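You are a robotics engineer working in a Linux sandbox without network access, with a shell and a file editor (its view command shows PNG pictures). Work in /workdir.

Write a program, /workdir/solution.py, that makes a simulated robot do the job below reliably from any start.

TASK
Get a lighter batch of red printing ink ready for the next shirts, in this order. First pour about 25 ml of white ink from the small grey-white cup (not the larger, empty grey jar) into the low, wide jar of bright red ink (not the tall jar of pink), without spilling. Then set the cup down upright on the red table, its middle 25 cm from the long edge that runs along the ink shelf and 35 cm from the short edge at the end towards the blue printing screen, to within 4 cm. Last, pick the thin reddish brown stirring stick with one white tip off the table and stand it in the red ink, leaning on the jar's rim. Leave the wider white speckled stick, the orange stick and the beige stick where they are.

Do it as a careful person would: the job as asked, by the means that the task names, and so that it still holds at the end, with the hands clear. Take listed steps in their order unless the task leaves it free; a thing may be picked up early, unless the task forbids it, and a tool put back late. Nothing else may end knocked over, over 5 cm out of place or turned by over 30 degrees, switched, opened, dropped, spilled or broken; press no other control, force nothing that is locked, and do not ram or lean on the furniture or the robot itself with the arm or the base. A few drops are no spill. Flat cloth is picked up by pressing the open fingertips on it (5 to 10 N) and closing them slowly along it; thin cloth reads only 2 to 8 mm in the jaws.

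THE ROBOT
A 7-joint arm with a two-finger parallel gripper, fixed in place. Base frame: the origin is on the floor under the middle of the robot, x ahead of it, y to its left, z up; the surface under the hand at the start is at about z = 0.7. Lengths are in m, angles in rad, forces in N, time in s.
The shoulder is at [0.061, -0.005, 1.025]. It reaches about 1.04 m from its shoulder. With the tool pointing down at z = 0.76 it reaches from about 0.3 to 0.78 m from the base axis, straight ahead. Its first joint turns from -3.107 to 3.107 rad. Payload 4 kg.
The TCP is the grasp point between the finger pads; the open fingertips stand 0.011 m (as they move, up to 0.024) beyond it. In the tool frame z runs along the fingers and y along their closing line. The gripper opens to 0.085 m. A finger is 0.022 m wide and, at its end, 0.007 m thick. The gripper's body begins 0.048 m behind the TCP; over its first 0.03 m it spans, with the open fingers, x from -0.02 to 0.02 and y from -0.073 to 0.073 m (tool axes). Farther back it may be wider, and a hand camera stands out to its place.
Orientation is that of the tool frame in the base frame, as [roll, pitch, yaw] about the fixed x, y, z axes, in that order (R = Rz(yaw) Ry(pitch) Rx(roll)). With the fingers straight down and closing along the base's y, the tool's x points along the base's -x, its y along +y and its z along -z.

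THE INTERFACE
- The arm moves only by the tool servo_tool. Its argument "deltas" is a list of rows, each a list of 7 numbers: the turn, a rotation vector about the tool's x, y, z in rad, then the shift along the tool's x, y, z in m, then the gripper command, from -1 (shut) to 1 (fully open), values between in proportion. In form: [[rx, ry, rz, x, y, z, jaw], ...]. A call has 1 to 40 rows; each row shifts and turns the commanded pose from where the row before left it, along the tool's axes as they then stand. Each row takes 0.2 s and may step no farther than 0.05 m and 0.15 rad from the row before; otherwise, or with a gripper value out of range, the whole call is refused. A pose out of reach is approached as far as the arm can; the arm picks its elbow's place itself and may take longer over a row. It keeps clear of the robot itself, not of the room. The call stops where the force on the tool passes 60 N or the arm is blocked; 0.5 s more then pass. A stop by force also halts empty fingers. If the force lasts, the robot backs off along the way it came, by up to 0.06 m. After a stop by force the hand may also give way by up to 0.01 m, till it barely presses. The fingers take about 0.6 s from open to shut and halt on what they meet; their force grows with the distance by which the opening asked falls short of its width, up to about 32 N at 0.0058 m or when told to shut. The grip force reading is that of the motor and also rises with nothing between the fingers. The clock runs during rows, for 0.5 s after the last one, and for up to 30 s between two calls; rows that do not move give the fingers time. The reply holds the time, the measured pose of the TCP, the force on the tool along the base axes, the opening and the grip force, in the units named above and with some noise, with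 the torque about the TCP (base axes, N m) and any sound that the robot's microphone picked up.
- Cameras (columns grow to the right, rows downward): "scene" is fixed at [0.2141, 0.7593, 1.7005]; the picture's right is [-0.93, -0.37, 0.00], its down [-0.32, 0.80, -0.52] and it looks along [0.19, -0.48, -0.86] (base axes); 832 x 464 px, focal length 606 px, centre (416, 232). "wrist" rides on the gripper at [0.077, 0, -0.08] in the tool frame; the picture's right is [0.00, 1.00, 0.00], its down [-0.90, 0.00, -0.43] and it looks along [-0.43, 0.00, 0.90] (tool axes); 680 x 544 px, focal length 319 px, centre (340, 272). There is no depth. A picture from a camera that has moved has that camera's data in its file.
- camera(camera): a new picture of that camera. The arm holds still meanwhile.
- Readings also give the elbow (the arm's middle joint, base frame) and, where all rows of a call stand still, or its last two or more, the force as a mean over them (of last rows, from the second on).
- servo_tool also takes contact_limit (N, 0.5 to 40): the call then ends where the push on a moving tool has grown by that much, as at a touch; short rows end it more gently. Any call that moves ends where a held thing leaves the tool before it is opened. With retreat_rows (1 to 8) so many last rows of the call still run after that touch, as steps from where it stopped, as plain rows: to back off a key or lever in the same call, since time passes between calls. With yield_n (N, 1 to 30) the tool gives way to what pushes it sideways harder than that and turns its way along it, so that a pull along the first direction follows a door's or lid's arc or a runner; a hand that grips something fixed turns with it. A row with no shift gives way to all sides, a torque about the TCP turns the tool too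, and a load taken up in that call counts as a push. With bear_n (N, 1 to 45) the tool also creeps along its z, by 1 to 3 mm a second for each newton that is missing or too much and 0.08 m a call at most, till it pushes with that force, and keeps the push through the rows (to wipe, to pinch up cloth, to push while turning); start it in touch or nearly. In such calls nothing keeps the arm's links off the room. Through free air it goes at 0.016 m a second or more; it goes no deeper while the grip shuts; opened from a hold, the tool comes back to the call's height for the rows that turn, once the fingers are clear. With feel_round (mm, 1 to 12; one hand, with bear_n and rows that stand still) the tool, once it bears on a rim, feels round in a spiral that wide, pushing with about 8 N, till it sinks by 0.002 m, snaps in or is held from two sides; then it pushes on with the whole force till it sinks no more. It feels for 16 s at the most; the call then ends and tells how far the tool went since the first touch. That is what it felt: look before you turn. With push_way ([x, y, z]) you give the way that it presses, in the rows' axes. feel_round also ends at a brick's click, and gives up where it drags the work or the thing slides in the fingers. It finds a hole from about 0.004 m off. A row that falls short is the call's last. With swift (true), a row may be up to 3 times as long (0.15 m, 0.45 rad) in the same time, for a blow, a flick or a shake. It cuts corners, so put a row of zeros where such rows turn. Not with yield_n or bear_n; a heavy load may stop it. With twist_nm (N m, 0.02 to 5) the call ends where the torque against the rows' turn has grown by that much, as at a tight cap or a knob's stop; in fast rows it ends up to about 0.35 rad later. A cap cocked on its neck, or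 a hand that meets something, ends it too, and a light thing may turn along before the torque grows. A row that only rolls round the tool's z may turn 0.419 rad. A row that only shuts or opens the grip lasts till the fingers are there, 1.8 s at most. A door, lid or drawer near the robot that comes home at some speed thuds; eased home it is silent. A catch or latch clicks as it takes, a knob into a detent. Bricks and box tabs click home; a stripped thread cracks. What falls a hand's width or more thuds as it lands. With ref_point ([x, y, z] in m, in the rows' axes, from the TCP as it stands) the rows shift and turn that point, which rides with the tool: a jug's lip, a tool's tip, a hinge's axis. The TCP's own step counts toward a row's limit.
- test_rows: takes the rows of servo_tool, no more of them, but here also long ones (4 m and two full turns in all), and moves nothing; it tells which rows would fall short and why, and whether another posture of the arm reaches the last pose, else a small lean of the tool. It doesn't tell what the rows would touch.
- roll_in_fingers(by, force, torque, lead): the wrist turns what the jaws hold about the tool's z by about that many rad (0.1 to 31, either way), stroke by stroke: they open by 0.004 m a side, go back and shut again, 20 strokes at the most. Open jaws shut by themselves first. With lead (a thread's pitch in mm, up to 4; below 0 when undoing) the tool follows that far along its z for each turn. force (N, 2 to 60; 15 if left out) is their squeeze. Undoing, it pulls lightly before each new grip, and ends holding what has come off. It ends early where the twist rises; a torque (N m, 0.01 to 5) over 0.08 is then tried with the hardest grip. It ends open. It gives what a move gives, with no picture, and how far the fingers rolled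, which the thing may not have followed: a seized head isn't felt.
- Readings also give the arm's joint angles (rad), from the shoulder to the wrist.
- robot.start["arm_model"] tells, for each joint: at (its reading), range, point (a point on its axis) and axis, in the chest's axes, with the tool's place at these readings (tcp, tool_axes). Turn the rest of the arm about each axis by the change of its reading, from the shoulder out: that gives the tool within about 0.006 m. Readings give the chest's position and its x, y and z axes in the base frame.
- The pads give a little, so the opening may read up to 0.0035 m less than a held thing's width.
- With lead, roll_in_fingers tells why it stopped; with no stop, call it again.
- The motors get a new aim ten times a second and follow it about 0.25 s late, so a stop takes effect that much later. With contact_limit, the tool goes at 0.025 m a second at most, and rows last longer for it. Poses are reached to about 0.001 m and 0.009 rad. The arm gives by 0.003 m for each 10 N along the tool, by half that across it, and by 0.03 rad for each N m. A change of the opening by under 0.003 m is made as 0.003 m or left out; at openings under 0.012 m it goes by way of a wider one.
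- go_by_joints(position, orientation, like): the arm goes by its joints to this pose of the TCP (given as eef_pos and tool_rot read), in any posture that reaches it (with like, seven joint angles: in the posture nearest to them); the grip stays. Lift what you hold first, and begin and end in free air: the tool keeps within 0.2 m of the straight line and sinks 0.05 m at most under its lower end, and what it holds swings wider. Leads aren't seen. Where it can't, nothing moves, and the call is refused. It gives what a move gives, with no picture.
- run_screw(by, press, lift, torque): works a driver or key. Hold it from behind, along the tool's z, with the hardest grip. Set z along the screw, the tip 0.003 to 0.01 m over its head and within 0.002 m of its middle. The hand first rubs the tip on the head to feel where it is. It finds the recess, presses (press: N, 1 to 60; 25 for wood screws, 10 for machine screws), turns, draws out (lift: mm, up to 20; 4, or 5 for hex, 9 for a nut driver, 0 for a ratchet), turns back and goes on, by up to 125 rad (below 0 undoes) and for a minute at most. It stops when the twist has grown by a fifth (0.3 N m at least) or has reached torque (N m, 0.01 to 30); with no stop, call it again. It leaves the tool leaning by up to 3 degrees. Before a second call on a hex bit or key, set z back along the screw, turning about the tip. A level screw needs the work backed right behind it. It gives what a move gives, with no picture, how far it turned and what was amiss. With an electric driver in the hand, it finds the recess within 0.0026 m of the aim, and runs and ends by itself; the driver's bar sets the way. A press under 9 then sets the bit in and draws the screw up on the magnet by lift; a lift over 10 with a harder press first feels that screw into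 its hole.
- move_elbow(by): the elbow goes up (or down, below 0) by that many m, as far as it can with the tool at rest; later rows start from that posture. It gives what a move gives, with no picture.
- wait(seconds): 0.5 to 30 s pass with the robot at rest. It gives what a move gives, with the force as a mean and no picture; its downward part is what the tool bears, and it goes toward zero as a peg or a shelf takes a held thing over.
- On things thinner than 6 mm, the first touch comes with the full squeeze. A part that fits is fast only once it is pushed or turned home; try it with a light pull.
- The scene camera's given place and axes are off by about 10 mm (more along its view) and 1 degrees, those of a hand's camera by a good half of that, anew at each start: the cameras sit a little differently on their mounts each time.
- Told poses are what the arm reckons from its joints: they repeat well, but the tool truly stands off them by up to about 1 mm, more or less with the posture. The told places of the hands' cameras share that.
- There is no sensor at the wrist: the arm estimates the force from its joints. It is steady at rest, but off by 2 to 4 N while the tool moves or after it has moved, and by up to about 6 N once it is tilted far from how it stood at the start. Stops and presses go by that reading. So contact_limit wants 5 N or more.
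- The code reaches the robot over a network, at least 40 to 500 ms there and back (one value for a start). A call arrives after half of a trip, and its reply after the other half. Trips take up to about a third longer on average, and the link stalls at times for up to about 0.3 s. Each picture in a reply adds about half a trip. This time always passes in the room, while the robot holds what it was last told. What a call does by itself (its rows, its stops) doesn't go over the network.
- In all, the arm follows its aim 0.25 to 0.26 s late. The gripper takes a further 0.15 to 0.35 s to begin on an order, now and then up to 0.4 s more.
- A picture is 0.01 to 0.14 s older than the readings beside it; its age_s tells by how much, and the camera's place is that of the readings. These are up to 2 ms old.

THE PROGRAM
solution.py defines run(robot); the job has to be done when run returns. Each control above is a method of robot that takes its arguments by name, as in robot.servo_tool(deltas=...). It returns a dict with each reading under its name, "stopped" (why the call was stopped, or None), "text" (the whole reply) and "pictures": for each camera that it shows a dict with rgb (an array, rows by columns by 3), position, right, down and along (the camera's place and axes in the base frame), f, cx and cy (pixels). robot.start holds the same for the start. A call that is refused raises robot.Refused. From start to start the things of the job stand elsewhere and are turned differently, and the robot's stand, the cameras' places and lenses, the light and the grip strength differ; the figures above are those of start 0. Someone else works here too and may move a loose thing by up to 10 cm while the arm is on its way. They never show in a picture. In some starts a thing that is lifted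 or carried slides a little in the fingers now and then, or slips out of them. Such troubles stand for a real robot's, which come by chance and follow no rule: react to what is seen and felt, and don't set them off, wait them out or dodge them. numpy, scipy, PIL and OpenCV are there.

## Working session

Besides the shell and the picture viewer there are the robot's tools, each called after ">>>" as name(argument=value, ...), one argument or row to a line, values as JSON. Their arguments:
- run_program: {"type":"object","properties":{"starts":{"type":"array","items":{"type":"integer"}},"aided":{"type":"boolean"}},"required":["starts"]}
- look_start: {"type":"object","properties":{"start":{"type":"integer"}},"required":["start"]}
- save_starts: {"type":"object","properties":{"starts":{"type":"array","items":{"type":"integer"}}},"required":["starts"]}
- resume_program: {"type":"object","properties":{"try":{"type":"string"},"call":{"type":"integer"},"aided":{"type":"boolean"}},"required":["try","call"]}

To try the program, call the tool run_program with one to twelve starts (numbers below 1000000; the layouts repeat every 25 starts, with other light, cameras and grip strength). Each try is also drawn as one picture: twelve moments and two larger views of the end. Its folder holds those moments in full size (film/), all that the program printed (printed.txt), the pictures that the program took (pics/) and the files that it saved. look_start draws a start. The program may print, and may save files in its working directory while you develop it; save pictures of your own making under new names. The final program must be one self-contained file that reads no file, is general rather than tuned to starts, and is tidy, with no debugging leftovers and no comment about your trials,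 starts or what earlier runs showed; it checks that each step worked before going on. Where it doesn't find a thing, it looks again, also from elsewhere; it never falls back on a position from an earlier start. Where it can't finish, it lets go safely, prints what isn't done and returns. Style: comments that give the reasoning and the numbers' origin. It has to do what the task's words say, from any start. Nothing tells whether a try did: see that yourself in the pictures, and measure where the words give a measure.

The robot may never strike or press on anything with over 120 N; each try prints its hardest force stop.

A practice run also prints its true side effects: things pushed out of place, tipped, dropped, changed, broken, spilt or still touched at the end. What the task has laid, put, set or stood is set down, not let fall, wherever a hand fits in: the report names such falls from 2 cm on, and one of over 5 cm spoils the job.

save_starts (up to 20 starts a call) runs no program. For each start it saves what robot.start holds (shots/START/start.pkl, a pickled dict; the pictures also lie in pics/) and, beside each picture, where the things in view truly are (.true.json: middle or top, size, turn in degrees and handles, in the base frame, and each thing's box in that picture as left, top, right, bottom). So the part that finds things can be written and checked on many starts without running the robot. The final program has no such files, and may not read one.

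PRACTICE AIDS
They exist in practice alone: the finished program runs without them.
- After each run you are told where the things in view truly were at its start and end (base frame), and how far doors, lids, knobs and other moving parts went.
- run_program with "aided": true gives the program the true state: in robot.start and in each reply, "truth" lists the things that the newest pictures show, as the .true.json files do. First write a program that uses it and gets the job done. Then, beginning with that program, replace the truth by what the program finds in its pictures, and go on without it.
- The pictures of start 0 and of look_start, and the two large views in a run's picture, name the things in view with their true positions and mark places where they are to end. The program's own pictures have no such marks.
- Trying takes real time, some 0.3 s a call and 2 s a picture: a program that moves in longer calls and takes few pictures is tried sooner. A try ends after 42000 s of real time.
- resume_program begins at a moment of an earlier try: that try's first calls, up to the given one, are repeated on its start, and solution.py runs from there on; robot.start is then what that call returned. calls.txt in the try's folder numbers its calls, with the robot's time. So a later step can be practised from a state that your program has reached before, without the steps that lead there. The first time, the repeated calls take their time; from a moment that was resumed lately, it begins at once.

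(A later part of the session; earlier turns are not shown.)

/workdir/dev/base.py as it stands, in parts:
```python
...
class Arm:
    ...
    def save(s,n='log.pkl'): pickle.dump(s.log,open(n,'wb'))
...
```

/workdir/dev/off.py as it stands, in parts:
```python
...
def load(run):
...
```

```bash
cd /workdir && head -c 29000 src/e_job.py
```

```text
# ---------------------------------------------------------------- the job

CLEAR_Z = TABLE_Z + 0.29       # 7 cm over the tallest things on the table
# Leaning by 40 degrees, the palm stays behind the cup, and the hand ends as far the other
# way when the cup is tipped. The pads sit just under the rim.
GRASP_LEAN = rad(40)
GRASP_DEPTH = 0.021
CARRY_HEIGHT = 0.11            # clears the red jar by 2.5 cm
SIDES = rad([0, -20, 20, -40, 40])
LIP_AHEAD = 0.01               # of the jar's middle; thick ink falls straight down or creeps back
LOOK_TILT = rad(55)            # bares the upper wall; 160 ml would just reach the lip
ROCK = rad(8)                  # a paste that has set starts again after about 5 degrees
LIP_GAP = 0.018                # between the tipped cup and the jar's rim
DRIP_TILT = rad(20)            # the foot's front edge is then the lowest point, well inside the rim
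DRIP_TIME = 15.0

# What the hand may hold, as balls (x, y, z, radius) in its own frame. The cup's frame sits in
# the middle of its rim, the stick's under the end of its white tip, which may sag by 2 cm.
STICK = "stick"
BALLS = {CUP: np.array([(*(0.034 * heading(a) - depth * UP), 0.008)
                        for a in rad(np.arange(0, 360, 30.0)) for depth in (0.007, 0.047, 0.087)]),
         STICK: np.array([(-s, 0, sag * (s / STICK_PIVOT - 1), 0.007)
                          for s in np.linspace(0.005, 0.21, 15) for sag in (0, 0.02)])}


class Job:
    def __init__(self, robot):
        self.robot = robot
        self.arm = Arm(robot)
        self.views = []            # pictures with an empty hand
        self.rims = {}             # vessel: the middle of its rim, as last seen standing
        self.stick = None          # its frame, as last seen lying
        self.stick_way = None      # the bearing of its foot, once it has been over the jar
        self.load = None           # CUP, STICK or None
        self.hold = None           # the tool's pose in the load's frame
        self.taken_from = None     # the load's frame when the fingers closed on it
        self.misses = []           # places where a close look did not show the vessel sought
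        self.fill = None           # ml of white ink before the cup was first tipped
        self.tipped = False
        self.poured = False
        self.steeper = {PASTE: 0, RUNNY: 0}        # added to the tilt after too little ran out

    # ------------------------------------------------------------ looking

    def look(self):
        view = self.arm.look()
        if self.load is CUP:
            rim, axes = self.load_pose()
            view.hide(rim + 1.08 * CUP.radius * heading(rad(np.arange(0, 360, 15.0))) @ axes.T)
        elif self.load is None:
            self.views.append(view)
        return view

    def look_from(self, poses):
        """A picture from the first of these high poses that the arm can get to."""
        self.arm.rise(CLEAR_Z)
        for pose in poses:
            if self.load and self.arm.reaches(self.route(pose)):
                self.travel(pose)
                return self.look()
            if not self.load and self.arm.jump(pose):
                return self.look()
        raise Retry("the arm cannot get to a place to look from")

    def look_towards(self, azimuth, lean=GRASP_LEAN):
        """A wide picture from half way out; a held cup stays upright. Far to the side the arm
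        meets its own stand, so there the hand turns instead."""
        return self.look_from([Pose(at_height(0.49 * heading(share * azimuth), TABLE_Z + 0.49),
                                    tool_axes(azimuth, lean)) for share in (1, 0.8, 0.6, 0.4)])

    def fan(self):
        """Three pictures that cover the table between them."""
        return [self.look_towards(self.towards_table + aside) for aside in rad([-35, 0, 35])]

    def look_at(self, target, swing=0.0, beyond=0.0, height=0.4):
        """A close picture with an empty hand, turned by `swing` from straight outward. The
        camera stands `beyond` the target, or as near to that as the arm reaches with ease."""
        outward, way = heading(bearing(target)), bearing(target) + swing
        camera = at_height(target, TABLE_Z + height) + beyond * heading(way)
        options = []
        for back in np.arange(-0.09, 0.16, 0.015):
            axes = tool_axes(way - swing * max(back, 0) / 0.3, CAMERA_LEAN + np.arctan2(back, 0.3))
            pose = Pose(camera - back * outward - axes @ CAMERA, axes)
            options.append((self.arm.stretch([pose]) + 0.1 * abs(back), back, pose))
        return self.look_from([pose for *_, pose in sorted(options)])

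    def search(self, vessel, views):
        """Take the vessel's place from pictures of the whole table. The true one scores over
        0.45, and other jars under it; a place that has let a close look down ranks lower."""
        found = [(score - 0.15 * sum(level_distance(place, miss) < 0.04 for miss in self.misses), *place)
                 for score, place in rim_candidates(views, vessel, self.table.middle, self.table.half,
                                                    self.table.axes) if score > 0.3]
        if found:
            self.rims[vessel] = np.array(max(found)[1:])
        return bool(found)

    def search_again(self, vessel):
        """The fixed camera adds the table's near edge, which the fingers hide from the hand's."""
        views = self.fan() + [View(self.robot.camera(camera="scene")["pictures"]["scene"], np.zeros(6))]
        if not self.search(vessel, views):
            raise Retry(f"the {vessel.name} does not stand anywhere in view")

    def see(self, vessel, view):
        """Take the vessel's place from this picture; how far it is from the last, None if unseen."""
        rim = find_rim(view, vessel, self.rims[vessel])
        if rim is None:
            return None
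        moved = level_distance(rim.middle, self.rims[vessel])
        self.rims[vessel] = rim.middle
        return moved

    def confirm(self, vessel, within):
        """Look from where the hand is whether the vessel still stands where the plan has it."""
        moved = self.see(vessel, self.look())
        if moved is None or moved > within:
            raise Retry(f"the {vessel.name} is not where it was")

    def confirm_jar(self):
        """The same with a full hand, which has to search by itself if the jar is out of sight."""
        moved = self.see(JAR, self.look())
        if moved is None:
            self.search_again(JAR)
        if moved is None or moved > 0.01:
            raise Retry("the red jar is not where it was")

    def locate(self, vessel):
        """A fresh fix on the vessel from above, with an empty hand; returns the picture."""
        for swing in rad([0, 40, -40]):
            view = self.look_at(self.rims[vessel], swing)
            if self.see(vessel, view) is not None:
                return view
            self.misses.append(self.rims[vessel])
            self.search_again(vessel)
        raise Retry(f"the {vessel.name}'s rim cannot be made out")

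    def survey(self):
        start = self.robot.start["pictures"]
        scene = View(start["scene"], np.zeros(6))
        self.views = self.views or [self.arm.view(start["wrist"])]
        try:
            self.towards_table = Table([scene, *self.views]).direction
        except Retry:
            self.towards_table = bearing(self.arm.pose.place)
        self.fan()
        self.table = Table(self.views)
        self.towards_table = bearing(self.table.middle)
        for vessel in (CUP, JAR):
            if not self.search(vessel, [scene, *self.views]):
                self.search_again(vessel)
        self.calibrate()
        self.find_spot()
        for swing in rad([-45, 45]):
            self.look_at(self.spot, swing, beyond=0.08)
        self.room = Room(self.table, self.views, [(rim, v.radius) for v, rim in self.rims.items()])

    def calibrate(self):
        """Solve for the hand camera's mounting error from views all round both vessels."""
        for vessel in (JAR, CUP):
            self.locate(vessel)
            for swing in rad([-60, 0, 60]):
                self.see(vessel, self.look_at(self.rims[vessel], swing, beyond=0.07))
        sightings = {vessel: list(filter(None, (find_rim(view, vessel, rim, 0.03) for view in self.views)))
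                     for vessel, rim in self.rims.items()}
        # Sightings from before a vessel was moved do not fit in; the worst go one by one.
        while min(map(len, sightings.values())) >= 3:
            mount, circles, misses = solve_mount(sightings)
            vessel = max(misses, key=lambda v: max(misses[v]))
            if max(misses[vessel]) < 0.0008:
                self.arm.mount[:] = mount
                self.rims = circles
                return
            del sightings[vessel][np.argmax(misses[vessel])]
        del self.views[1:]
        raise Retry("the views of the cup and the jar do not agree")

    def find_spot(self):
        """Where the cup is to stand. The shelf lies along the edge away from the robot."""
        table = self.table = Table(self.views)
        end = table.screen_end(self.views)
        for side in (1, -1, 0.7, -0.7):
            if not end:
                corner = table.point(side * (table.half[0] + 0.25), table.half[1])
                end = table.screen_end([self.look_towards(bearing(corner), rad(65))])
        if not end:
            raise Retry("the blue printing screen is not in view")
        for axis, side, aim in ((0, end, (end, 0)), (1, 1, (-0.3 * end, 1))):
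            if not table.settle_edge(self.views, axis, side):
                self.look_at(table.point(*table.half * aim), beyond=-0.2, height=0.5)
                if not table.settle_edge(self.views, axis, side):
                    raise Retry("the table's edges cannot be made out")
        self.spot = table.point(end * (table.half[0] + TABLE_HANDLE - FROM_SCREEN_EDGE),
                                table.half[1] - FROM_SHELF_EDGE)

    # ------------------------------------------------------------ planning

    def load_pose(self):
        axes = self.arm.pose.axes @ self.hold.axes.T
        return Pose(self.arm.pose.place - axes @ self.hold.place, axes)

    def carrying(self, place, axes):
        """The tool's pose that puts the load's frame here."""
        return Pose(place + axes @ self.hold.place, axes @ self.hold.axes)

    def clearance(self, poses, target=None):
        """The least gap between the hand or its load and the things around, along these poses.
        The load may come as near to `target` as it likes, and so may an empty hand."""
        parts = [(HAND, None if self.load else target)]
        if self.load:
            own = BALLS[self.load]
            parts.append((np.column_stack([(own[:, :3] - self.hold.place) @ self.hold.axes, own[:, 3]]), target))
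        path, gaps = poses[:1] + between(poses, 0.02, 0.15), []
        for balls, allowed in parts:
            points = np.array([pose.place + balls[:, :3] @ pose.axes.T for pose in path])
            gaps += [(self.room.gap(points) - balls[:, 3]).min()]
            gaps += [(vessel_gap(points, vessel, rim) - balls[:, 3]).min()
                     for vessel, rim in self.rims.items() if vessel not in (allowed, self.load)]
        return min(gaps)

    def route(self, goal):
        """Up, across at the lowest height that is clear, and down: what is carried low falls little."""
        for level in TABLE_Z + np.array([0, 0.19, 0.23, 0.27, 0.31, 0.36]):
            across = self.arm.sweep(raised(self.arm.pose, level), raised(goal, level))
            if self.clearance(across) > 0.015:
                break
        return across + [goal]

    def choose(self, options, what, target=None):
        """Of (cost, poses, label) options, the one with room to spare that the arm can follow.
        More than 3 cm of room gains nothing; costs are in the same measure."""
        ranked = []
        for cost, poses, label in options:
            stretch = self.arm.stretch(poses)
            room = self.clearance(poses, target) if stretch < 0.07 else -1
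            if room > 0:
                ranked.append((cost + stretch / 2 - min(room, 0.03), len(ranked), poses, label))
        for *_, poses, label in sorted(ranked)[:40]:
            if self.arm.reaches(self.route(poses[0]) + poses[1:]):
                return poses, label
        raise Retry(f"there is no room or no reach to {what}")

    @staticmethod
    def ways(place):
        """Bearings for the hand at this place, each with a small cost for being turned aside."""
        return [(0.006 * swing ** 2, bearing(place) + swing) for swing in rad(np.arange(-140, 141, 10.0))]

    def travel(self, goal):
        self.arm.move(self.route(goal))

    # ------------------------------------------------------------ holding and letting go

    def close_on(self, load, frame, opening):
        self.arm.grip(opening)
        self.load, self.hold, self.taken_from = load, relative(self.arm.pose, frame), frame

    def holds(self):
        """Whether the jaws are kept open by the load; the pads give by up to 3.5 mm."""
        width = 2 * CUP.radius if self.load is CUP else STICK_WIDTH
        return self.load is not None and abs(self.arm.opening - width + 0.0015) < 0.0035

    def let_go(self):
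        """Open, draw the fingers back along themselves, and go up."""
        if self.load is CUP:
            self.rims[CUP] = at_height(self.load_pose().place, TABLE_Z + CUP.height)
        self.load = None
        self.arm.grip(min(self.arm.opening + 0.02, FULL_OPENING))
        if self.arm.pose.place[2] < CLEAR_Z - 0.05:
            back = shifted(self.arm.pose, -0.05 * self.arm.pose.axes[:, 2])
            self.arm.run_rows(self.arm.rows([back], 0.008, 0.1))
            self.arm.rise(CLEAR_Z)
        if self.arm.pose.place[2] < CLEAR_Z - 0.02:
            # A hand that leans far back runs into its wrist's stop, so it straightens as it goes on.
            upright = Pose(at_height(self.arm.pose.place, CLEAR_Z), tool_axes(way_of(self.arm.pose), 0))
            self.arm.run_rows(self.arm.rows([upright], 0.02, 0.1))
        self.arm.grip(FULL_OPENING)

    def put_back(self):
        """Set the load down where it was taken, or else where the hand is."""
        rest = shifted(self.carrying(*self.taken_from), -0.005 * UP)
        try:
            self.travel(shifted(rest, 0.035 * UP))
            self.arm.feel([rest], 6, 0.003)
        except Retry:
            down = Pose(at_height(self.arm.pose.place, rest.place[2]), self.arm.pose.axes)
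            self.arm.run_rows(self.arm.rows([down], 0.005, 0.1), contact_limit=6)
        self.let_go()

    def recover(self):
        """Get to where any step can start afresh: with the load held high, or the hand clear."""
        self.arm.wait(1)
        if self.holds():
            self.arm.rise(self.carrying(*self.taken_from).place[2] + CARRY_HEIGHT)
        else:
            self.let_go()

    # ------------------------------------------------------------ the cup

    @staticmethod
    def grasp_poses(rim, way):
        """Above, behind and at the grasp, and lifted. The way in is level, so that the cup's
        round wall meets the pads gently if it is off the middle."""
        grasp = Pose(rim - GRASP_DEPTH * UP, tool_axes(way, GRASP_LEAN))
        behind = shifted(grasp, -0.035 * heading(way))
        return [shifted(behind, CARRY_HEIGHT * UP), behind, grasp, shifted(grasp, CARRY_HEIGHT * UP)]

    def take_cup(self):
        self.locate(CUP)
        options = [(cost, self.grasp_poses(self.rims[CUP], way), way) for cost, way in self.ways(self.rims[CUP])]
        (above, behind, *_), way = self.choose(options, "take the cup", CUP)
        self.travel(above)
        self.confirm(CUP, 0.006)
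        if self.arm.feel([behind]):
            raise Retry("the hand met something beside the cup")
        self.confirm(CUP, 0.006)
        _, behind, grasp, lifted = self.grasp_poses(self.rims[CUP], way)
        if self.arm.feel([behind, grasp]):
            raise Retry("the fingers met the cup")
        self.close_on(CUP, Pose(self.rims[CUP], turn(way * UP)), 0)
        self.check_cup()
        self.arm.move([lifted], step=0.01)
        self.check_cup()

    def check_cup(self):
        """Measure how the upright cup sits in the fingers; returns its ml of ink, None if unclear."""
        if not self.holds():
            raise Retry("the cup is not in the fingers")
        cup, ml = seat_of_cup(self.arm.look(), self.load_pose(), ink_level)
        if cup is None:
            self.put_back()
            raise Retry("the cup does not sit in the fingers as it should")
        self.hold = relative(self.arm.pose, cup)
        if ml and not self.tipped:
            # A jolt leaves ink on the wall, which can only make the level look too high.
            self.fill = min(ml, self.fill or ml)
        return ml

    def cup_hangs_low(self):
        """A slide takes up to 7 mm of the grip at once, and the pads need about 5 mm."""
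        return self.load is CUP and -self.hold.place[2] < 0.013

    def pour_poses(self, way, side, tilts):
        """The cup tipped about its lip, which stays over the jar, as low as its wall or foot allows."""
        towards = heading(way + side)
        poses = []
        for tilt in tilts:
            tip = tipped(way + side, tilt)
            rise = max(0, min(CUP.height * np.cos(tilt), (JAR.radius + LIP_AHEAD) / np.tan(tilt + 1e-6)))
            lip = self.rims[JAR] + (rise + LIP_GAP) * UP + LIP_AHEAD * towards
            poses.append(self.carrying(lip - CUP.radius * tip @ towards, tip @ turn(way * UP)))
        return poses

    def before_jar(self, way):
        """From here the camera sees the whole jar over the upright cup."""
        place = at_height(self.rims[JAR] - 0.14 * heading(way), TABLE_Z + CUP.height + CARRY_HEIGHT)
        return self.carrying(place, turn(way * UP))

    def reach_jar(self):
        """Bring the cup in front of the jar. Returns the hand's bearing, and how far aside from
        it the cup is to tip: that keeps the wrist nearer to the robot if the jar stands far out."""
        options = [(cost + 0.01 * abs(side),
                    [self.before_jar(way)] + self.pour_poses(way, side, rad(np.arange(0, 91, 15.0))),
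                    (way, side))
                   for cost, way in self.ways(self.rims[JAR]) for side in SIDES]
        poses, plan = self.choose(options, "pour", JAR)
        self.travel(poses[0])
        self.check_cup()
        if self.cup_hangs_low():
            raise Retry("the cup has slid too far down in the fingers")
        self.confirm_jar()
        return plan

    def cup_tilt(self):
        return np.arccos(min(self.load_pose().axes[2, 2], 1))

    def tip(self, plan, *tilts):
        """Tip the cup to each of these tilts in turn, without a pause."""
        stops = [self.cup_tilt(), *tilts]
        path = [tilt for start, end in zip(stops, stops[1:])
                for tilt in np.linspace(start, end, int(abs(end - start) / 0.12) + 2)[1:]]
        self.arm.move(self.pour_poses(*plan, path), step=0.03, angle=0.14)

    def watch_tipped_cup(self):
        """Check on the jar, and on how the cup sits: its weight may swing it back between the
        pads. Returns the kind of ink, None if unclear."""
        view, reckoned = self.look(), self.load_pose()
        if not self.holds():
            raise Retry("the cup is not in the fingers")
        if jar_match(view, self.rims[JAR]) < 0.55:
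            raise Retry("the red jar is not where it was")
        # After one tipping the ink lies lower at the back, by about as much as the dose.
        level = self.fill - DOSE_ML * self.tipped
        cup, ink = seat_of_cup(view, reckoned, lambda *seen: ink_mark(*seen, level))
        if cup:
            # The marks on the wall are good to half a degree, so less than one is no swing.
            swung = cup.axes[:, 2] @ reckoned.axes[:, 2] < np.cos(rad(1))
            self.hold = relative(self.arm.pose, Pose(cup.place, cup.axes if swung else reckoned.axes))
        return ink

    def drain(self, plan, tilt):
        """Hold the cup at this tilt until it has given what it will; True if ink is in the jar.
        A paste that rests behind the lip sets, so the cup is rocked back a little after each look."""
        self.tip(plan, tilt - rad(1.5))
        began = self.arm.reply["t"]
        for _ in range(3):
            self.watch_tipped_cup()
            self.tip(plan, tilt - ROCK, tilt)
        self.arm.wait(max(began + DRAIN_TIME - self.arm.reply["t"], 0.5))
        # The dose spreads over a tenth of the mouth; a few drops cover under a fiftieth.
        arrived = white_share(self.look(), self.rims[JAR]) > 0.035
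        # What has run down the cup's outside is to drip into the jar, not on the table.
        self.tip(plan, DRIP_TILT)
        self.arm.wait(DRIP_TIME)
        return arrived

    def pour(self):
        """The tilt alone decides how much stays in the cup, so a second go does not double the dose."""
        if self.poured:
            return
        if self.cup_hangs_low():
            self.put_back()
        if self.load is not CUP:
            self.take_cup()
        plan = self.reach_jar()
        if not self.fill:
            raise Retry("the white ink's level cannot be made out")
        keep = self.fill - DOSE_ML
        try:
            self.tip(plan, LOOK_TILT)
            ink = self.watch_tipped_cup() or self.watch_tipped_cup() or PASTE
            if self.cup_hangs_low():
                raise Retry("the cup has slid too far down in the fingers")
            self.poured = self.drain(plan, ink.tilt + ink.per_ml * (110 - keep) + self.steeper[ink])
        finally:
            self.tipped = True
            self.tip(plan, 0)
        short = 0 if self.poured else DOSE_ML / 2
        if ink is RUNNY:
            # It lies level again at once, and can be measured to about 5 ml.
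            self.arm.wait(2)
            short = (self.check_cup() or keep + short) - keep
        self.poured = short < 8
        if not self.poured:
            self.steeper[ink] += ink.per_ml * (short - 3)
            raise Retry("too little ink has run out")

    def cup_down_poses(self, spot, way):
        standing = self.carrying(at_height(spot, TABLE_Z + CUP.height), turn(way * UP))
        return [shifted(standing, CARRY_HEIGHT * UP), standing, shifted(standing, -0.05 * standing.axes[:, 2])]

    def cup_stands_on_spot(self):
        self.locate(CUP)
        return level_distance(self.rims[CUP], self.spot) < 0.025

    def set_cup_down(self):
        if self.load is not CUP:
            if self.cup_stands_on_spot():
                return
            self.take_cup()
        # The spot is given to within 4 cm; a third of that may be spent on keeping clear.
        spots = [self.spot, *(self.spot + 0.013 * heading(rad(np.arange(0, 360, 60.0))))]
        options = [(cost + level_distance(spot, self.spot) / 2, self.cup_down_poses(spot, way), (spot, way))
                   for spot in spots for cost, way in self.ways(spot)]
        (above, standing, _), plan = self.choose(options, "set the cup down")
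        self.travel(above)
        self.check_cup()
        self.arm.move([shifted(self.cup_down_poses(*plan)[1], 0.02 * UP)], step=0.015)
        self.check_cup()
        standing = self.cup_down_poses(*plan)[1]
        if not self.arm.feel([shifted(standing, 0.01 * UP), shifted(standing, -0.012 * UP)], 6, 0.003):
            raise Retry("the table did not take the cup")
        self.let_go()
        if not self.cup_stands_on_spot():
            raise Retry("the cup does not stand on its spot")

    # ------------------------------------------------------------ the stick

    def search_stick(self, views):
        for view in reversed(views):
            stick = find_stick(view, self.table.middle, self.table.half, self.table.axes)
            if stick:
                return stick
        return None

    def locate_stick(self):
        near = self.stick or self.search_stick(self.views) or self.search_stick(self.fan())
        if near:
            self.stick = self.search_stick([self.look_at(near.place - 0.06 * near.axes[:, 0])])
        if not near or not self.stick:
            self.stick = self.search_stick(self.fan())
            raise Retry("the stick does not lie where it was looked for")

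    def take_stick(self):
        self.locate_stick()
        stick = self.stick
        ready = Pose(stick.place - STICK_GRIP * stick.axes[:, 0] + 0.04 * UP,
                     tool_axes(bearing(stick.axes[:, 0]), 0))
        above = shifted(ready, CARRY_HEIGHT * UP)
        self.choose([(0, [above, ready], None)], "take the stick")
        self.arm.grip(0.03)
        self.travel(above)
        self.arm.move([ready], step=0.015)
        if not stick_lies_at(self.arm.look(), stick):
            raise Retry("the stick is not where it was")
        # The stick is only 4 mm thick, so the fingers close along the table's felt height.
        if not self.arm.feel([shifted(ready, -0.03 * UP)], 7, 0.003):
            raise Retry("the fingers did not reach the table")
        self.close_on(STICK, stick, 0)
        if self.holds():
            self.arm.move([above], step=0.01)
        if not self.holds():
            raise Retry("the stick is not in the fingers")

    def check_stick(self):
        """Measure how the stick sits in the fingers. The pads hold only its 4 mm of edge, so a
        stick that has sagged and then meets the jar's floor too early may spring out of them."""
        if not self.holds():
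            raise Retry("the stick is not in the fingers")
        frame = self.load_pose()
        swing = turn(stick_sag(self.arm.look().seen_from(frame)) * frame.axes[:, 1])
        reach = STICK_PIVOT * frame.axes[:, 0]
        self.hold = relative(self.arm.pose, Pose(frame.place - reach + swing @ reach, swing @ frame.axes))

    def stick_poses(self, way, roll):
        """Level over the jar, where the camera sees it; sloping as it is to rest, with the tip over
        the mouth; sunk to 5 mm over the jar's floor and rim; the hand drawn back."""
        def pose(forward, up, slope):
            axes = tipped(way, slope) @ turn(way * UP) @ turn([roll, 0, 0])
            return self.carrying(self.rims[JAR] + forward * heading(way) + up * UP, axes)

        rest = pose(STICK_FOOT, JAR_FLOOR - JAR.height + 0.005, STICK_SLOPE)
        return [pose(0.11, 0.07, 0), pose(STICK_FOOT, 0.03, STICK_SLOPE), rest,
                shifted(rest, -0.05 * rest.axes[:, 2])]

    def stick_leans(self):
        return self.stick_way is not None and stick_leans_in(self.locate(JAR), self.rims[JAR], self.stick_way)

    def stand_stick(self):
        if self.load is not STICK:
            if self.stick_leans():
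                return
            self.take_stick()
        options = [(0.2 * cost + 0.02 * abs(roll), self.stick_poses(way, roll), (way, roll))
                   for cost, way in self.ways(self.rims[JAR]) for roll in rad([0, -20, 20, -35, 35])]
        poses, plan = self.choose(options, "stand the stick in the jar", JAR)
        self.travel(poses[0])
        self.confirm_jar()
        self.check_stick()
        self.stick_way = plan[0]
        self.arm.move([self.stick_poses(*plan)[1]])
        self.check_stick()
        rest = self.stick_poses(*plan)[2]
        self.arm.move([shifted(rest, 0.025 * UP)], step=0.01)
        self.arm.feel([rest], 7, 0.003)
        self.let_go()
        if not self.stick_leans():
            raise Retry("the stick is not seen leaning in the jar")

    # ------------------------------------------------------------ all of it

    def attempt(self, step):
        """Run a step until it works. Each step starts from what the hand holds and sees."""
        for _ in range(8):
            try:
                return step()
            except Retry as trouble:
                reason = str(trouble)
                print(f"Setback: {reason}.")
                self.recover()
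        raise GiveUp(reason)


def run(robot):
    job = Job(robot)
    steps = [(job.survey, "finding the things"), (job.pour, "pouring the white ink"),
             (job.set_cup_down, "setting the cup down"), (job.stand_stick, "standing the stick in the ink")]
    try:
        while steps:
            job.attempt(steps[0][0])
            del steps[0]
    except (GiveUp, Retry, robot.Refused) as trouble:
        print(f"Stopped: {trouble}. Not done: {', '.join(name for _, name in steps)}.")
        if job.load:
            job.put_back()
```

```bash
cd /workdir && cat dev/wrap.py; echo ------; cat dev/x_drip.py; echo ------; cat dev/y_a.py; echo -----; cat dev/ed.py; ls; ls tries | tail -30
```

```text
# ================= development only
import pickle, time, traceback, sys
TRACE = open('trace.txt', 'w')
class Rec:
    def __init__(s, robot):
        s._r = robot; s.start = robot.start; s.Refused = robot.Refused; s.log = [('start', robot.start)]; s.t = 0
    def __getattr__(s, name):
        f = getattr(s._r, name)
        def call(**kw):
            st = [x.name for x in traceback.extract_stack()[:-1] if x.name not in ('call', 'run', 'do', '<module>', 'wrapped', 'run_rows')]
            tag = '/'.join(st[-4:])
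            try: d = f(**kw)
            except s._r.Refused as e:
                print('REFUSED', name, tag, str(e)[:200], file=TRACE); raise
            s.t = d.get('t', s.t)
            if name == 'test_rows':
                if 'every row' not in d['text']: print('  test_rows:', d['text'][:160].replace('\n', ' '), file=TRACE)
            else:
                d = dict(d); d['call'] = (name, kw); s.log.append((tag, d))
            if d.get('stopped'): print(f'[{s.t}] stop in {tag}:', d['stopped'][:60], d.get('eef_pos'), file=TRACE)
            if 'sound' in d.get('text', '').lower(): print(f'[{s.t}] SOUND', tag, [l for l in d['text'].split('\n') if 'sound' in l.lower()])
            return d
        return call
def trace(cls, name, show):
    f = getattr(cls, name)
    def wrapped(self, *a, **k):
        t0 = time.process_time(); r = f(self, *a, **k)
        try: print(f'[{self.robot.t}] {name}:', show(self, r, *a, **k), file=TRACE, flush=True)
        except Exception as e: print('trace failed', name, repr(e))
        return r
    setattr(cls, name, wrapped)
mm = lambda v: np.round(np.array(v, float) * 1e3, 1).tolist()
def true_of(job, name):
    for _, d in reversed(job.robot.log):
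        for t in d.get('truth') or []:
            if t['name'] == name and not (name == 'stirring stick' and abs(t['size'][2] - 0.215) > 0.001): return t
TN = {CUP: 'white mixing cup', JAR: 'red ink jar'}
def err(job, v):
    t = true_of(job, TN[v]); return mm(job.rims[v] - [*t['centre'][:2], 0.7 + v.height]) if t else mm(job.rims[v])
trace(Job, 'calibrate', lambda j, r: ('mount', mm(j.arm.mount[:3]), np.round(np.degrees(j.arm.mount[3:]), 2).tolist(), err(j, CUP), err(j, JAR)))
def spot_show(j, r):
    tb = true_of(j, 'folding table')
    if not tb: return mm(j.spot)
    y = rad(tb['yaw']); o = j.spot - tb['top']
    return 'uv', mm([o @ heading(y), o @ heading(y + np.pi / 2)]), 'half', mm(j.table.half)
trace(Job, 'find_spot', spot_show)
trace(Job, 'see', lambda j, r, v, view: (v.name, None if r is None else mm(r), err(j, v)))
trace(Job, 'search', lambda j, r, v, views: (v.name, r, err(j, v) if r else None))
def choose_show(j, r, options, what, but=None):
    lab = r[1]; lab = lab if isinstance(lab, tuple) else (lab,)
    az = bearing(r[0][1].place)
    return what, [round(np.degrees(l)) if np.ndim(l) == 0 else mm(l - j.spot) for l in lab if l is not None], 'az', round(np.degrees(az)), 'room', mm(j.clearance(r[0], but)), 'stretch', mm(j.arm.stretch(r[0]))
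trace(Job, 'choose', choose_show)
def cup_show(j, r):
    p = j.load_pose(); t = true_of(j, TN[CUP])
    return 'hold', mm(j.hold.place), 'ml', r and round(float(r), 1), 'w', j.arm.opening, j.arm.reply['gripper_force'], t and (mm(p.place - 0.047 * p.axes[:, 2] - t['centre']), t['tilt'])
trace(Job, 'check_cup', cup_show)
def stick_show(j, r, *a):
    t = true_of(j, 'stirring stick')
    return r and (mm(r.place - 0.1075 * r.axes[:, 0] - (t['centre'] if t else 0)), round(float(np.degrees(bearing(r.axes[:, 0]))), 1), t and t['yaw'])
trace(Job, 'search_stick', stick_show)
def kind(ink): return 'paste' if ink is PASTE else 'runny' if ink is RUNNY else None
trace(Job, 'watch_tipped_cup', lambda j, r: (kind(r), 'tilt', round(float(np.degrees(j.cup_tilt())), 2), 'true', (true_of(j, TN[CUP]) or {}).get('tilt'), mm(j.hold.place), j.arm.opening))
trace(Job, 'drain', lambda j, r, plan, tilt: (r, 'aim', round(float(np.degrees(tilt)), 2), 'fill', round(float(j.fill), 1)))
_white, _match = white_share, jar_match
def white_share(*a):
    r = _white(*a); print('   white', round(r * 100), end='', file=TRACE); return r
def jar_match(*a):
    r = _match(*a); print('   match', round(r, 2), end='', file=TRACE); return r
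_run = run
def run(robot):
    rec = Rec(robot)
    try: _run(rec)
    except Exception: traceback.print_exc(file=sys.stdout)
    finally:
        print('end at', rec.t, 'calls', len(rec.log), 'low elbow', min(d['elbow'][2] for _, d in rec.log if 'elbow' in d)); pickle.dump(rec.log, open('log.pkl', 'wb'))
def sag_show(j, r):
    p = j.load_pose(); t = true_of(j, 'stirring stick')
    return 'sag', round(float(np.degrees(np.arcsin(np.clip(-j.hold.axes[0, 2], -1, 1)))), 1), 'tilt', round(float(np.degrees(np.arccos(-p.axes[2, 0]))), 1), t and (t['tilt'], mm(p.place - 0.1075 * p.axes[:, 0] + 0.002 * p.axes[:, 2] - t['centre']))
trace(Job, 'check_stick', sag_show)
trace(Job, 'stick_leans', lambda j, r: r)
------

import os
CASES = {127: dict(plan=rad([83, 40]), jar=[0.6235, 0.4088, 0.7844], hold=[0.5, 0.1, -22.3], swing=0, spot=[0.76, 0.30], way=rad(22))}
def mini(robot, case):
    c = CASES[case]
    job = Job.__new__(Job); arm = job.arm = Arm.__new__(Arm); job.robot = arm.robot = robot
    arm.jaw = -1; arm.mount = np.zeros(6); arm.read(robot.start); arm.shoulder = np.array([0.061, 0, 1.025]); arm.hand_length = 0.3
    job.rims = {JAR: np.array(c['jar'])}; job.load = CUP; job.views = []
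    job.hold = Pose(np.array(c['hold']) / 1e3, turn([0, rad(c['swing']), 0]) @ tool_axes(0, GRASP_LEAN))
    return job, c
def snap(job): job.robot.camera(camera='scene')
def finish(job, c):
    arm = job.arm
    above, standing, _ = job.cup_down_poses(np.array(c['spot']), c['way'])
    arm.move(arm.sweep(raised(arm.pose, above.place[2]), above)); snap(job)
    arm.move([shifted(standing, 0.02 * UP)], step=0.015); snap(job)
    arm.feel([shifted(standing, 0.01 * UP), shifted(standing, -0.012 * UP)], 6, 0.003); snap(job)
    job.let_go(); snap(job)
    job.look_at(np.array([*c['spot'], 0.7]) + 0.1 * heading(c['way'] + c['plan'][1]), height=0.3)
def _run(robot):
    job, c = mini(robot, CASE); plan = c['plan']
    print('tilt', np.degrees(job.cup_tilt()))
    shed(job, plan)
    job.tip(plan, 0); snap(job)
    finish(job, c)
------
CASE = 127
def shed(job, plan):
    snap(job)
    job.tip(plan, rad(20)); snap(job)
    for s in (2, 4, 7):
        job.arm.wait(s); snap(job)
-----
def sub(p,a,b,n=1):
    s=open(p).read(); assert s.count(a)>=1,(p,a); open(p,'w').write(s.replace(a,b) if n==0 else s.replace(a,b,n))
def cut(p,a,b,new):
    s=open(p).read(); i=s.index(a); j=s.index(b,i) if b else len(s); open(p,'w').write(s[:i]+new+s[j:])
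A_,B_,C_,D_,E_=['/workdir/src/'+n for n in ('a_head.py','b_view.py','c_sense.py','d_arm.py','e_job.py')]
__pycache__
both.sh
dev
e1.py
mk.sh
mont.py
pics
runs
shots
show.py
solution.py
src
start0
t1.py
t10.py
t11.py
t12.py
t13.py
t14.py
t15.py
t16.py
t17.py
t18.py
t19.py
t2.py
t20.py
t21.py
t22.py
t23.py
t24.py
t25.py
t26.py
t27.py
t28.py
t29.py
t3.py
t30.py
t31.py
t32.py
t33.py
t34.py
t35.py
t36.py
t37.py
t38.py
t39.py
t4.py
t40.py
t41.py
t42.py
t43.py
t44.py
t45.py
t46.py
t47.py
t48.py
t49.py
t5.py
t50.py
t51.py
t52.py
t53.py
t54.py
t55.py
t56.py
t57.py
t58.py
t59.py
t6.py
t60.py
t61.py
t62.py
t63.py
t64.py
t65.py
t66.py
t67.py
t68.py
t69.py
t7.py
t70.py
t71.py
t8.py
t9.py
tr.py
vls: cannot access 'tries': No such file or directory
```

```bash
cd /workdir && ls runs | tail -14; cat runs/023_start127/calls.txt | sed -n 40,90p | cut -c1-200; cat runs/023_start127/trace.txt
```

```text
022_start133
022_start134
023_start106
023_start107
023_start108
023_start110
023_start111
023_start127
023_start130
023_start131
023_start132
023_start134
023_start135
023_start137
40 86.0 s test_rows
41 89.8 s servo_tool
42 89.9 s camera
43 90.2 s camera
44 93.0 s servo_tool
45 93.1 s camera
46 94.7 s servo_tool
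47 94.8 s camera
48 96.2 s servo_tool
49 96.3 s camera
50 97.9 s servo_tool
51 98.0 s camera
52 99.5 s servo_tool
53 105.2 s wait
54 105.3 s camera
55 107.7 s servo_tool
56 123.3 s wait
57 124.5 s servo_tool
58 124.6 s test_rows
59 128.0 s servo_tool
60 128.0 s camera
61 130.1 s servo_tool
62 130.2 s camera
63 133.1 s servo_tool
64 134.2 s servo_tool
65 135.3 s wait
66 137.3 s servo_tool
67 139.7 s servo_tool
68 140.4 s servo_tool
69 141.5 s wait
70 150.8 s go_by_joints
71 150.9 s camera
72 154.0 s go_by_joints
73 154.1 s camera
74 154.3 s test_rows
75 155.7 s servo_tool
76 156.8 s wait
77 159.7 s servo_tool
78 162.0 s servo_tool
79 162.1 s camera
80 164.2 s servo_tool
81 165.4 s servo_tool
82 166.5 s wait
83 169.6 s servo_tool
84 169.7 s test_rows
85 175.1 s servo_tool
86 175.2 s camera
87 175.3 s camera
88 178.3 s servo_tool
89 178.4 s camera
90 181.6 s servo_tool
REFUSED go_by_joints fan/look_towards/look_from/jump it found no way there; nothing moved
[13.6] search: ('cup', True, [7.1, 19.3, 0.0])
[13.6] search: ('red jar', True, [-3.4, 18.7, 0.0])
[18.1] see: ('red jar', 5.5, [-0.9, 13.8, 0.0])
[22.3] see: ('red jar', 10.8, [8.9, 9.3, 0.0])
[26.8] see: ('red jar', 9.1, [0.7, 13.4, 0.0])
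[30.7] see: ('red jar', 10.2, [-8.3, 8.6, 0.0])
[36.1] see: ('cup', 12.6, [-3.3, 12.3, 0.0])
[40.0] see: ('cup', 12.1, [8.5, 9.8, 0.0])
[44.0] see: ('cup', 10.9, [-2.1, 12.6, 0.0])
[49.4] see: ('cup', 11.0, [-9.5, 4.4, 0.0])
[49.4] calibrate: ('mount', [8.1, 0.9, -3.7], [-0.63, 0.41, 0.63], [1.0, 1.9, 0.1], [1.1, 2.4, -0.6])
[49.4] find_spot: ('uv', [122.9, 128.3], 'half', [591.4, 302.9])
[69.3] see: ('cup', 0.2, [0.8, 1.8, 0.1])
[69.3] choose: ('take the cup', [35], 'az', 46, 'room', 20.1, 'stretch', 0.0)
[72.0] see: ('cup', 0.4, [0.7, 2.2, 0.1])
[77.3] see: ('cup', 1.0, [1.4, 2.9, 0.1])
[82.4] check_cup: ('hold', [-0.3, -1.3, -22.2], 'ml', 113.7, 'w', 0.0778, 26.7, ([0.9, 3.1, 1.3], 0))
[85.6] check_cup: ('hold', [-0.2, -1.3, -22.3], 'ml', 113.4, 'w', 0.0778, 26.2, ([0.7, 2.8, 0.4], 0))
[85.6] choose: ('pour', [83, 40], 'az', 31, 'room', 16.7, 'stretch', 0.0)
[89.8] check_cup: ('hold', [-0.4, -0.3, -22.3], 'ml', 114.1, 'w', 0.0778, 27.2, ([-0.4, 2.8, 1.2], 0))
[89.8] see: ('red jar', 2.1, [-0.5, 3.8, -0.6])
   match 0.8[93.0] watch_tipped_cup: ('paste', 'tilt', 54.89, 'true', 55, [-0.4, -0.4, -23.0], 0.0778)
   match 0.88[94.7] watch_tipped_cup: ('paste', 'tilt', 80.42, 'true', 80, [0.3, 0.1, -22.9], 0.0778)
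   match 0.93[96.2] watch_tipped_cup: ('paste', 'tilt', 81.52, 'true', 81, [-0.1, -0.2, -23.3], 0.0778)
   match 0.97[97.9] watch_tipped_cup: ('paste', 'tilt', 79.23, 'true', 79, [0.5, 0.1, -22.3], 0.0778)
   white 8[123.3] drain: (np.True_, 'aim', 81.81, 'fill', 113.4)
[124.5] choose: ('set the cup down', [[0.0, 0.0, 0.0], 22], 'az', 22, 'room', 34.0, 'stretch', 0.0)
[128.0] check_cup: ('hold', [1.2, -1.6, -21.0], 'ml', None, 'w', 0.0778, 26.3, ([-1.3, 1.8, 0.5], 3))
[130.1] check_cup: ('hold', [1.1, -2.0, -21.3], 'ml', None, 'w', 0.0778, 26.3, ([-0.9, 1.8, 0.6], 3))
[133.1] stop in _run_code/attempt/set_cup_down/feel: stopped in row 10: the force on the tool changed by as much  [0.7599, 0.2994, 0.774]
[150.8] see: ('cup', 2.5, [1.2, 1.5, 0.0])
[150.8] stick_leans: False
[150.8] search_stick: ([0.8, 1.2, -2.0], 45.4, -45.0)
[154.0] search_stick: ([0.7, 0.9, -2.0], 45.1, -45.0)
[154.0] choose: ('take the stick', [], 'az', 3, 'room', 145.5, 'stretch', 0.0)
[164.2] stop in attempt/stand_stick/take_stick/feel: stopped in row 8: the force on the tool changed by as much a [0.6146, 0.037, 0.7231]
[169.6] choose: ('stand the stick in the jar', [-37, 20], 'az', 38, 'room', 24.3, 'stretch', 1.0)
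[175.1] see: ('red jar', 2.2, [1.6, 2.2, -0.6])
[175.1] check_stick: ('sag', -1.6, 'tilt', 88.5, (90, [0.9, 1.0, -1.5]))
[178.3] check_stick: ('sag', -1.6, 'tilt', 47.7, (49, [-0.1, 1.5, -1.8]))
[196.1] see: ('red jar', 1.1, [0.5, 2.3, -0.6])
[196.1] stick_leans: True
```

>>> resume_program(
  try="023_start127",
  call=53,
  aided=true,
)

```text
start 127: the program ran to its end; ended at 151 s after 26 calls; force stops 0; side effects: none; picture: runs/024_start127/film.png
truly, at the start (base frame, m): white mixing cup middle [0.414, 0.419, 0.747], turned 52.0 degrees; red ink jar middle [0.624, 0.405, 0.743], turned -70.0 degrees; folding table top [0.58, 0.297, 0.7], turned -45.0 degrees; stirring stick middle [0.652, 0.073, 0.702], turned -45.0 degrees; sponge middle [0.274, 0.394, 0.718]; paper sheet middle [0.292, 0.394, 0.7], its own corners [[0.202, 0.314, 0.7], [0.352, 0.29, 0.7], [0.381, 0.474, 0.7], [0.231, 0.498, 0.7]], 100% lying open
truly, at the end (base frame, m): white mixing cup middle [0.764, 0.302, 0.747], turned 37.0 degrees; red ink jar middle [0.624, 0.405, 0.743], turned -70.0 degrees; folding table top [0.58, 0.297, 0.7], turned -45.0 degrees; stirring stick middle [0.652, 0.073, 0.702], turned -45.0 degrees; red jar top [0.624, 0.405, 0.704], turned -70.0 degrees; stirring stick middle [0.881, 0.378, 0.757], turned -86.0 degrees; blue jar middle [0.843, 0.483, 0.778], turned -45.0 degrees; stirring stick middle [0.743, 0.542, 0.811], turned 179.0 degrees; green jar middle [0.742, 0.526, 0.78], turned -45.0 degrees; yellow mixing cup middle [0.924, 0.382, 0.729], turned -45.0 degrees; pink jar middle [0.646, 0.584, 0.778], turned -45.0 degrees; oil pouch middle [0.915, 0.163, 0.802], turned -45.0 degrees; orange jar middle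 [1.057, 0.291, 0.763], turned -45.0 degrees
tilt 84.47856988213722
end at 150.7 calls 27 low elbow 1.0508
```

```bash
cd /workdir && ls runs/024_start127/pics | head -40; cat > t72.py <<'EOF'
import sys, pickle, numpy as np, cv2
from PIL import Image
run=sys.argv[1]
log=pickle.load(open(f'runs/{run}/log.pkl','rb'))
tiles=[]
for tag,d in log[1:]:
    if d['call'][0]=='camera':
        cam=d['call'][1]['camera']; p=d['pictures'][cam]
        rgb=np.asarray(p['rgb'],np.uint8)
        if cam=='scene':
            cup=[t for t in d['truth'] if t['name']=='white mixing cup']
            c=np.array(cup[0]['centre']) if cup else np.array(d['eef_pos'])
            A=np.column_stack([p['right'],p['down'],p['along']]); l=(c-p['position'])@A
            u,v=(np.array([p['cx'],p['cy']])+p['f']*l[:2]/l[2]).astype(int)
            pad=np.pad(rgb,((100,100),(100,100),(0,0)))
            t=cv2.resize(pad[v+100-50:v+100+70,u+100-60:u+100+60],(360,360),interpolation=cv2.INTER_CUBIC)
            cv2.putText(t,f"{d['t']} tilt {cup[0]['tilt'] if cup else ''}",(5,20),0,0.6,(255,255,0),2)
        else:
            t=cv2.resize(rgb[:,68:612],(360,360),interpolation=cv2.INTER_AREA)
        tiles.append(t)
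while len(tiles)%4: tiles.append(np.zeros((360,360,3),np.uint8))
Image.fromarray(np.vstack([np.hstack(tiles[i:i+4]) for i in range(0,len(tiles),4)])).save('v/m.png')
EOF
python t72.py 024_start127
```

```text
070_scene.json
070_scene.png
072_scene.json
072_scene.png
074_scene.json
074_scene.png
076_scene.json
076_scene.png
079_scene.json
079_scene.png
081_scene.json
081_scene.png
083_scene.json
083_scene.png
085_scene.json
085_scene.png
087_scene.json
087_scene.png
095_scene.json
095_scene.png
098_wrist.json
098_wrist.pngTraceback (most recent call last):
  File "/workdir/t72.py", line 17, in <module>
    cv2.putText(t,f"{d['t']} tilt {cup[0]['tilt'] if cup else ''}",(5,20),0,0.6,(255,255,0),2)
                     ~^^^^^
KeyError: 't'
```

```bash
cd /workdir && sed -i "s/{d\['t'\]} tilt/{T} tilt/; s/^    if d\['call'\]\[0\]=='camera':/    T=d.get('t',globals().get('T',0))\n&/" t72.py && python t72.py 024_start127
```

```text
(no output)
```

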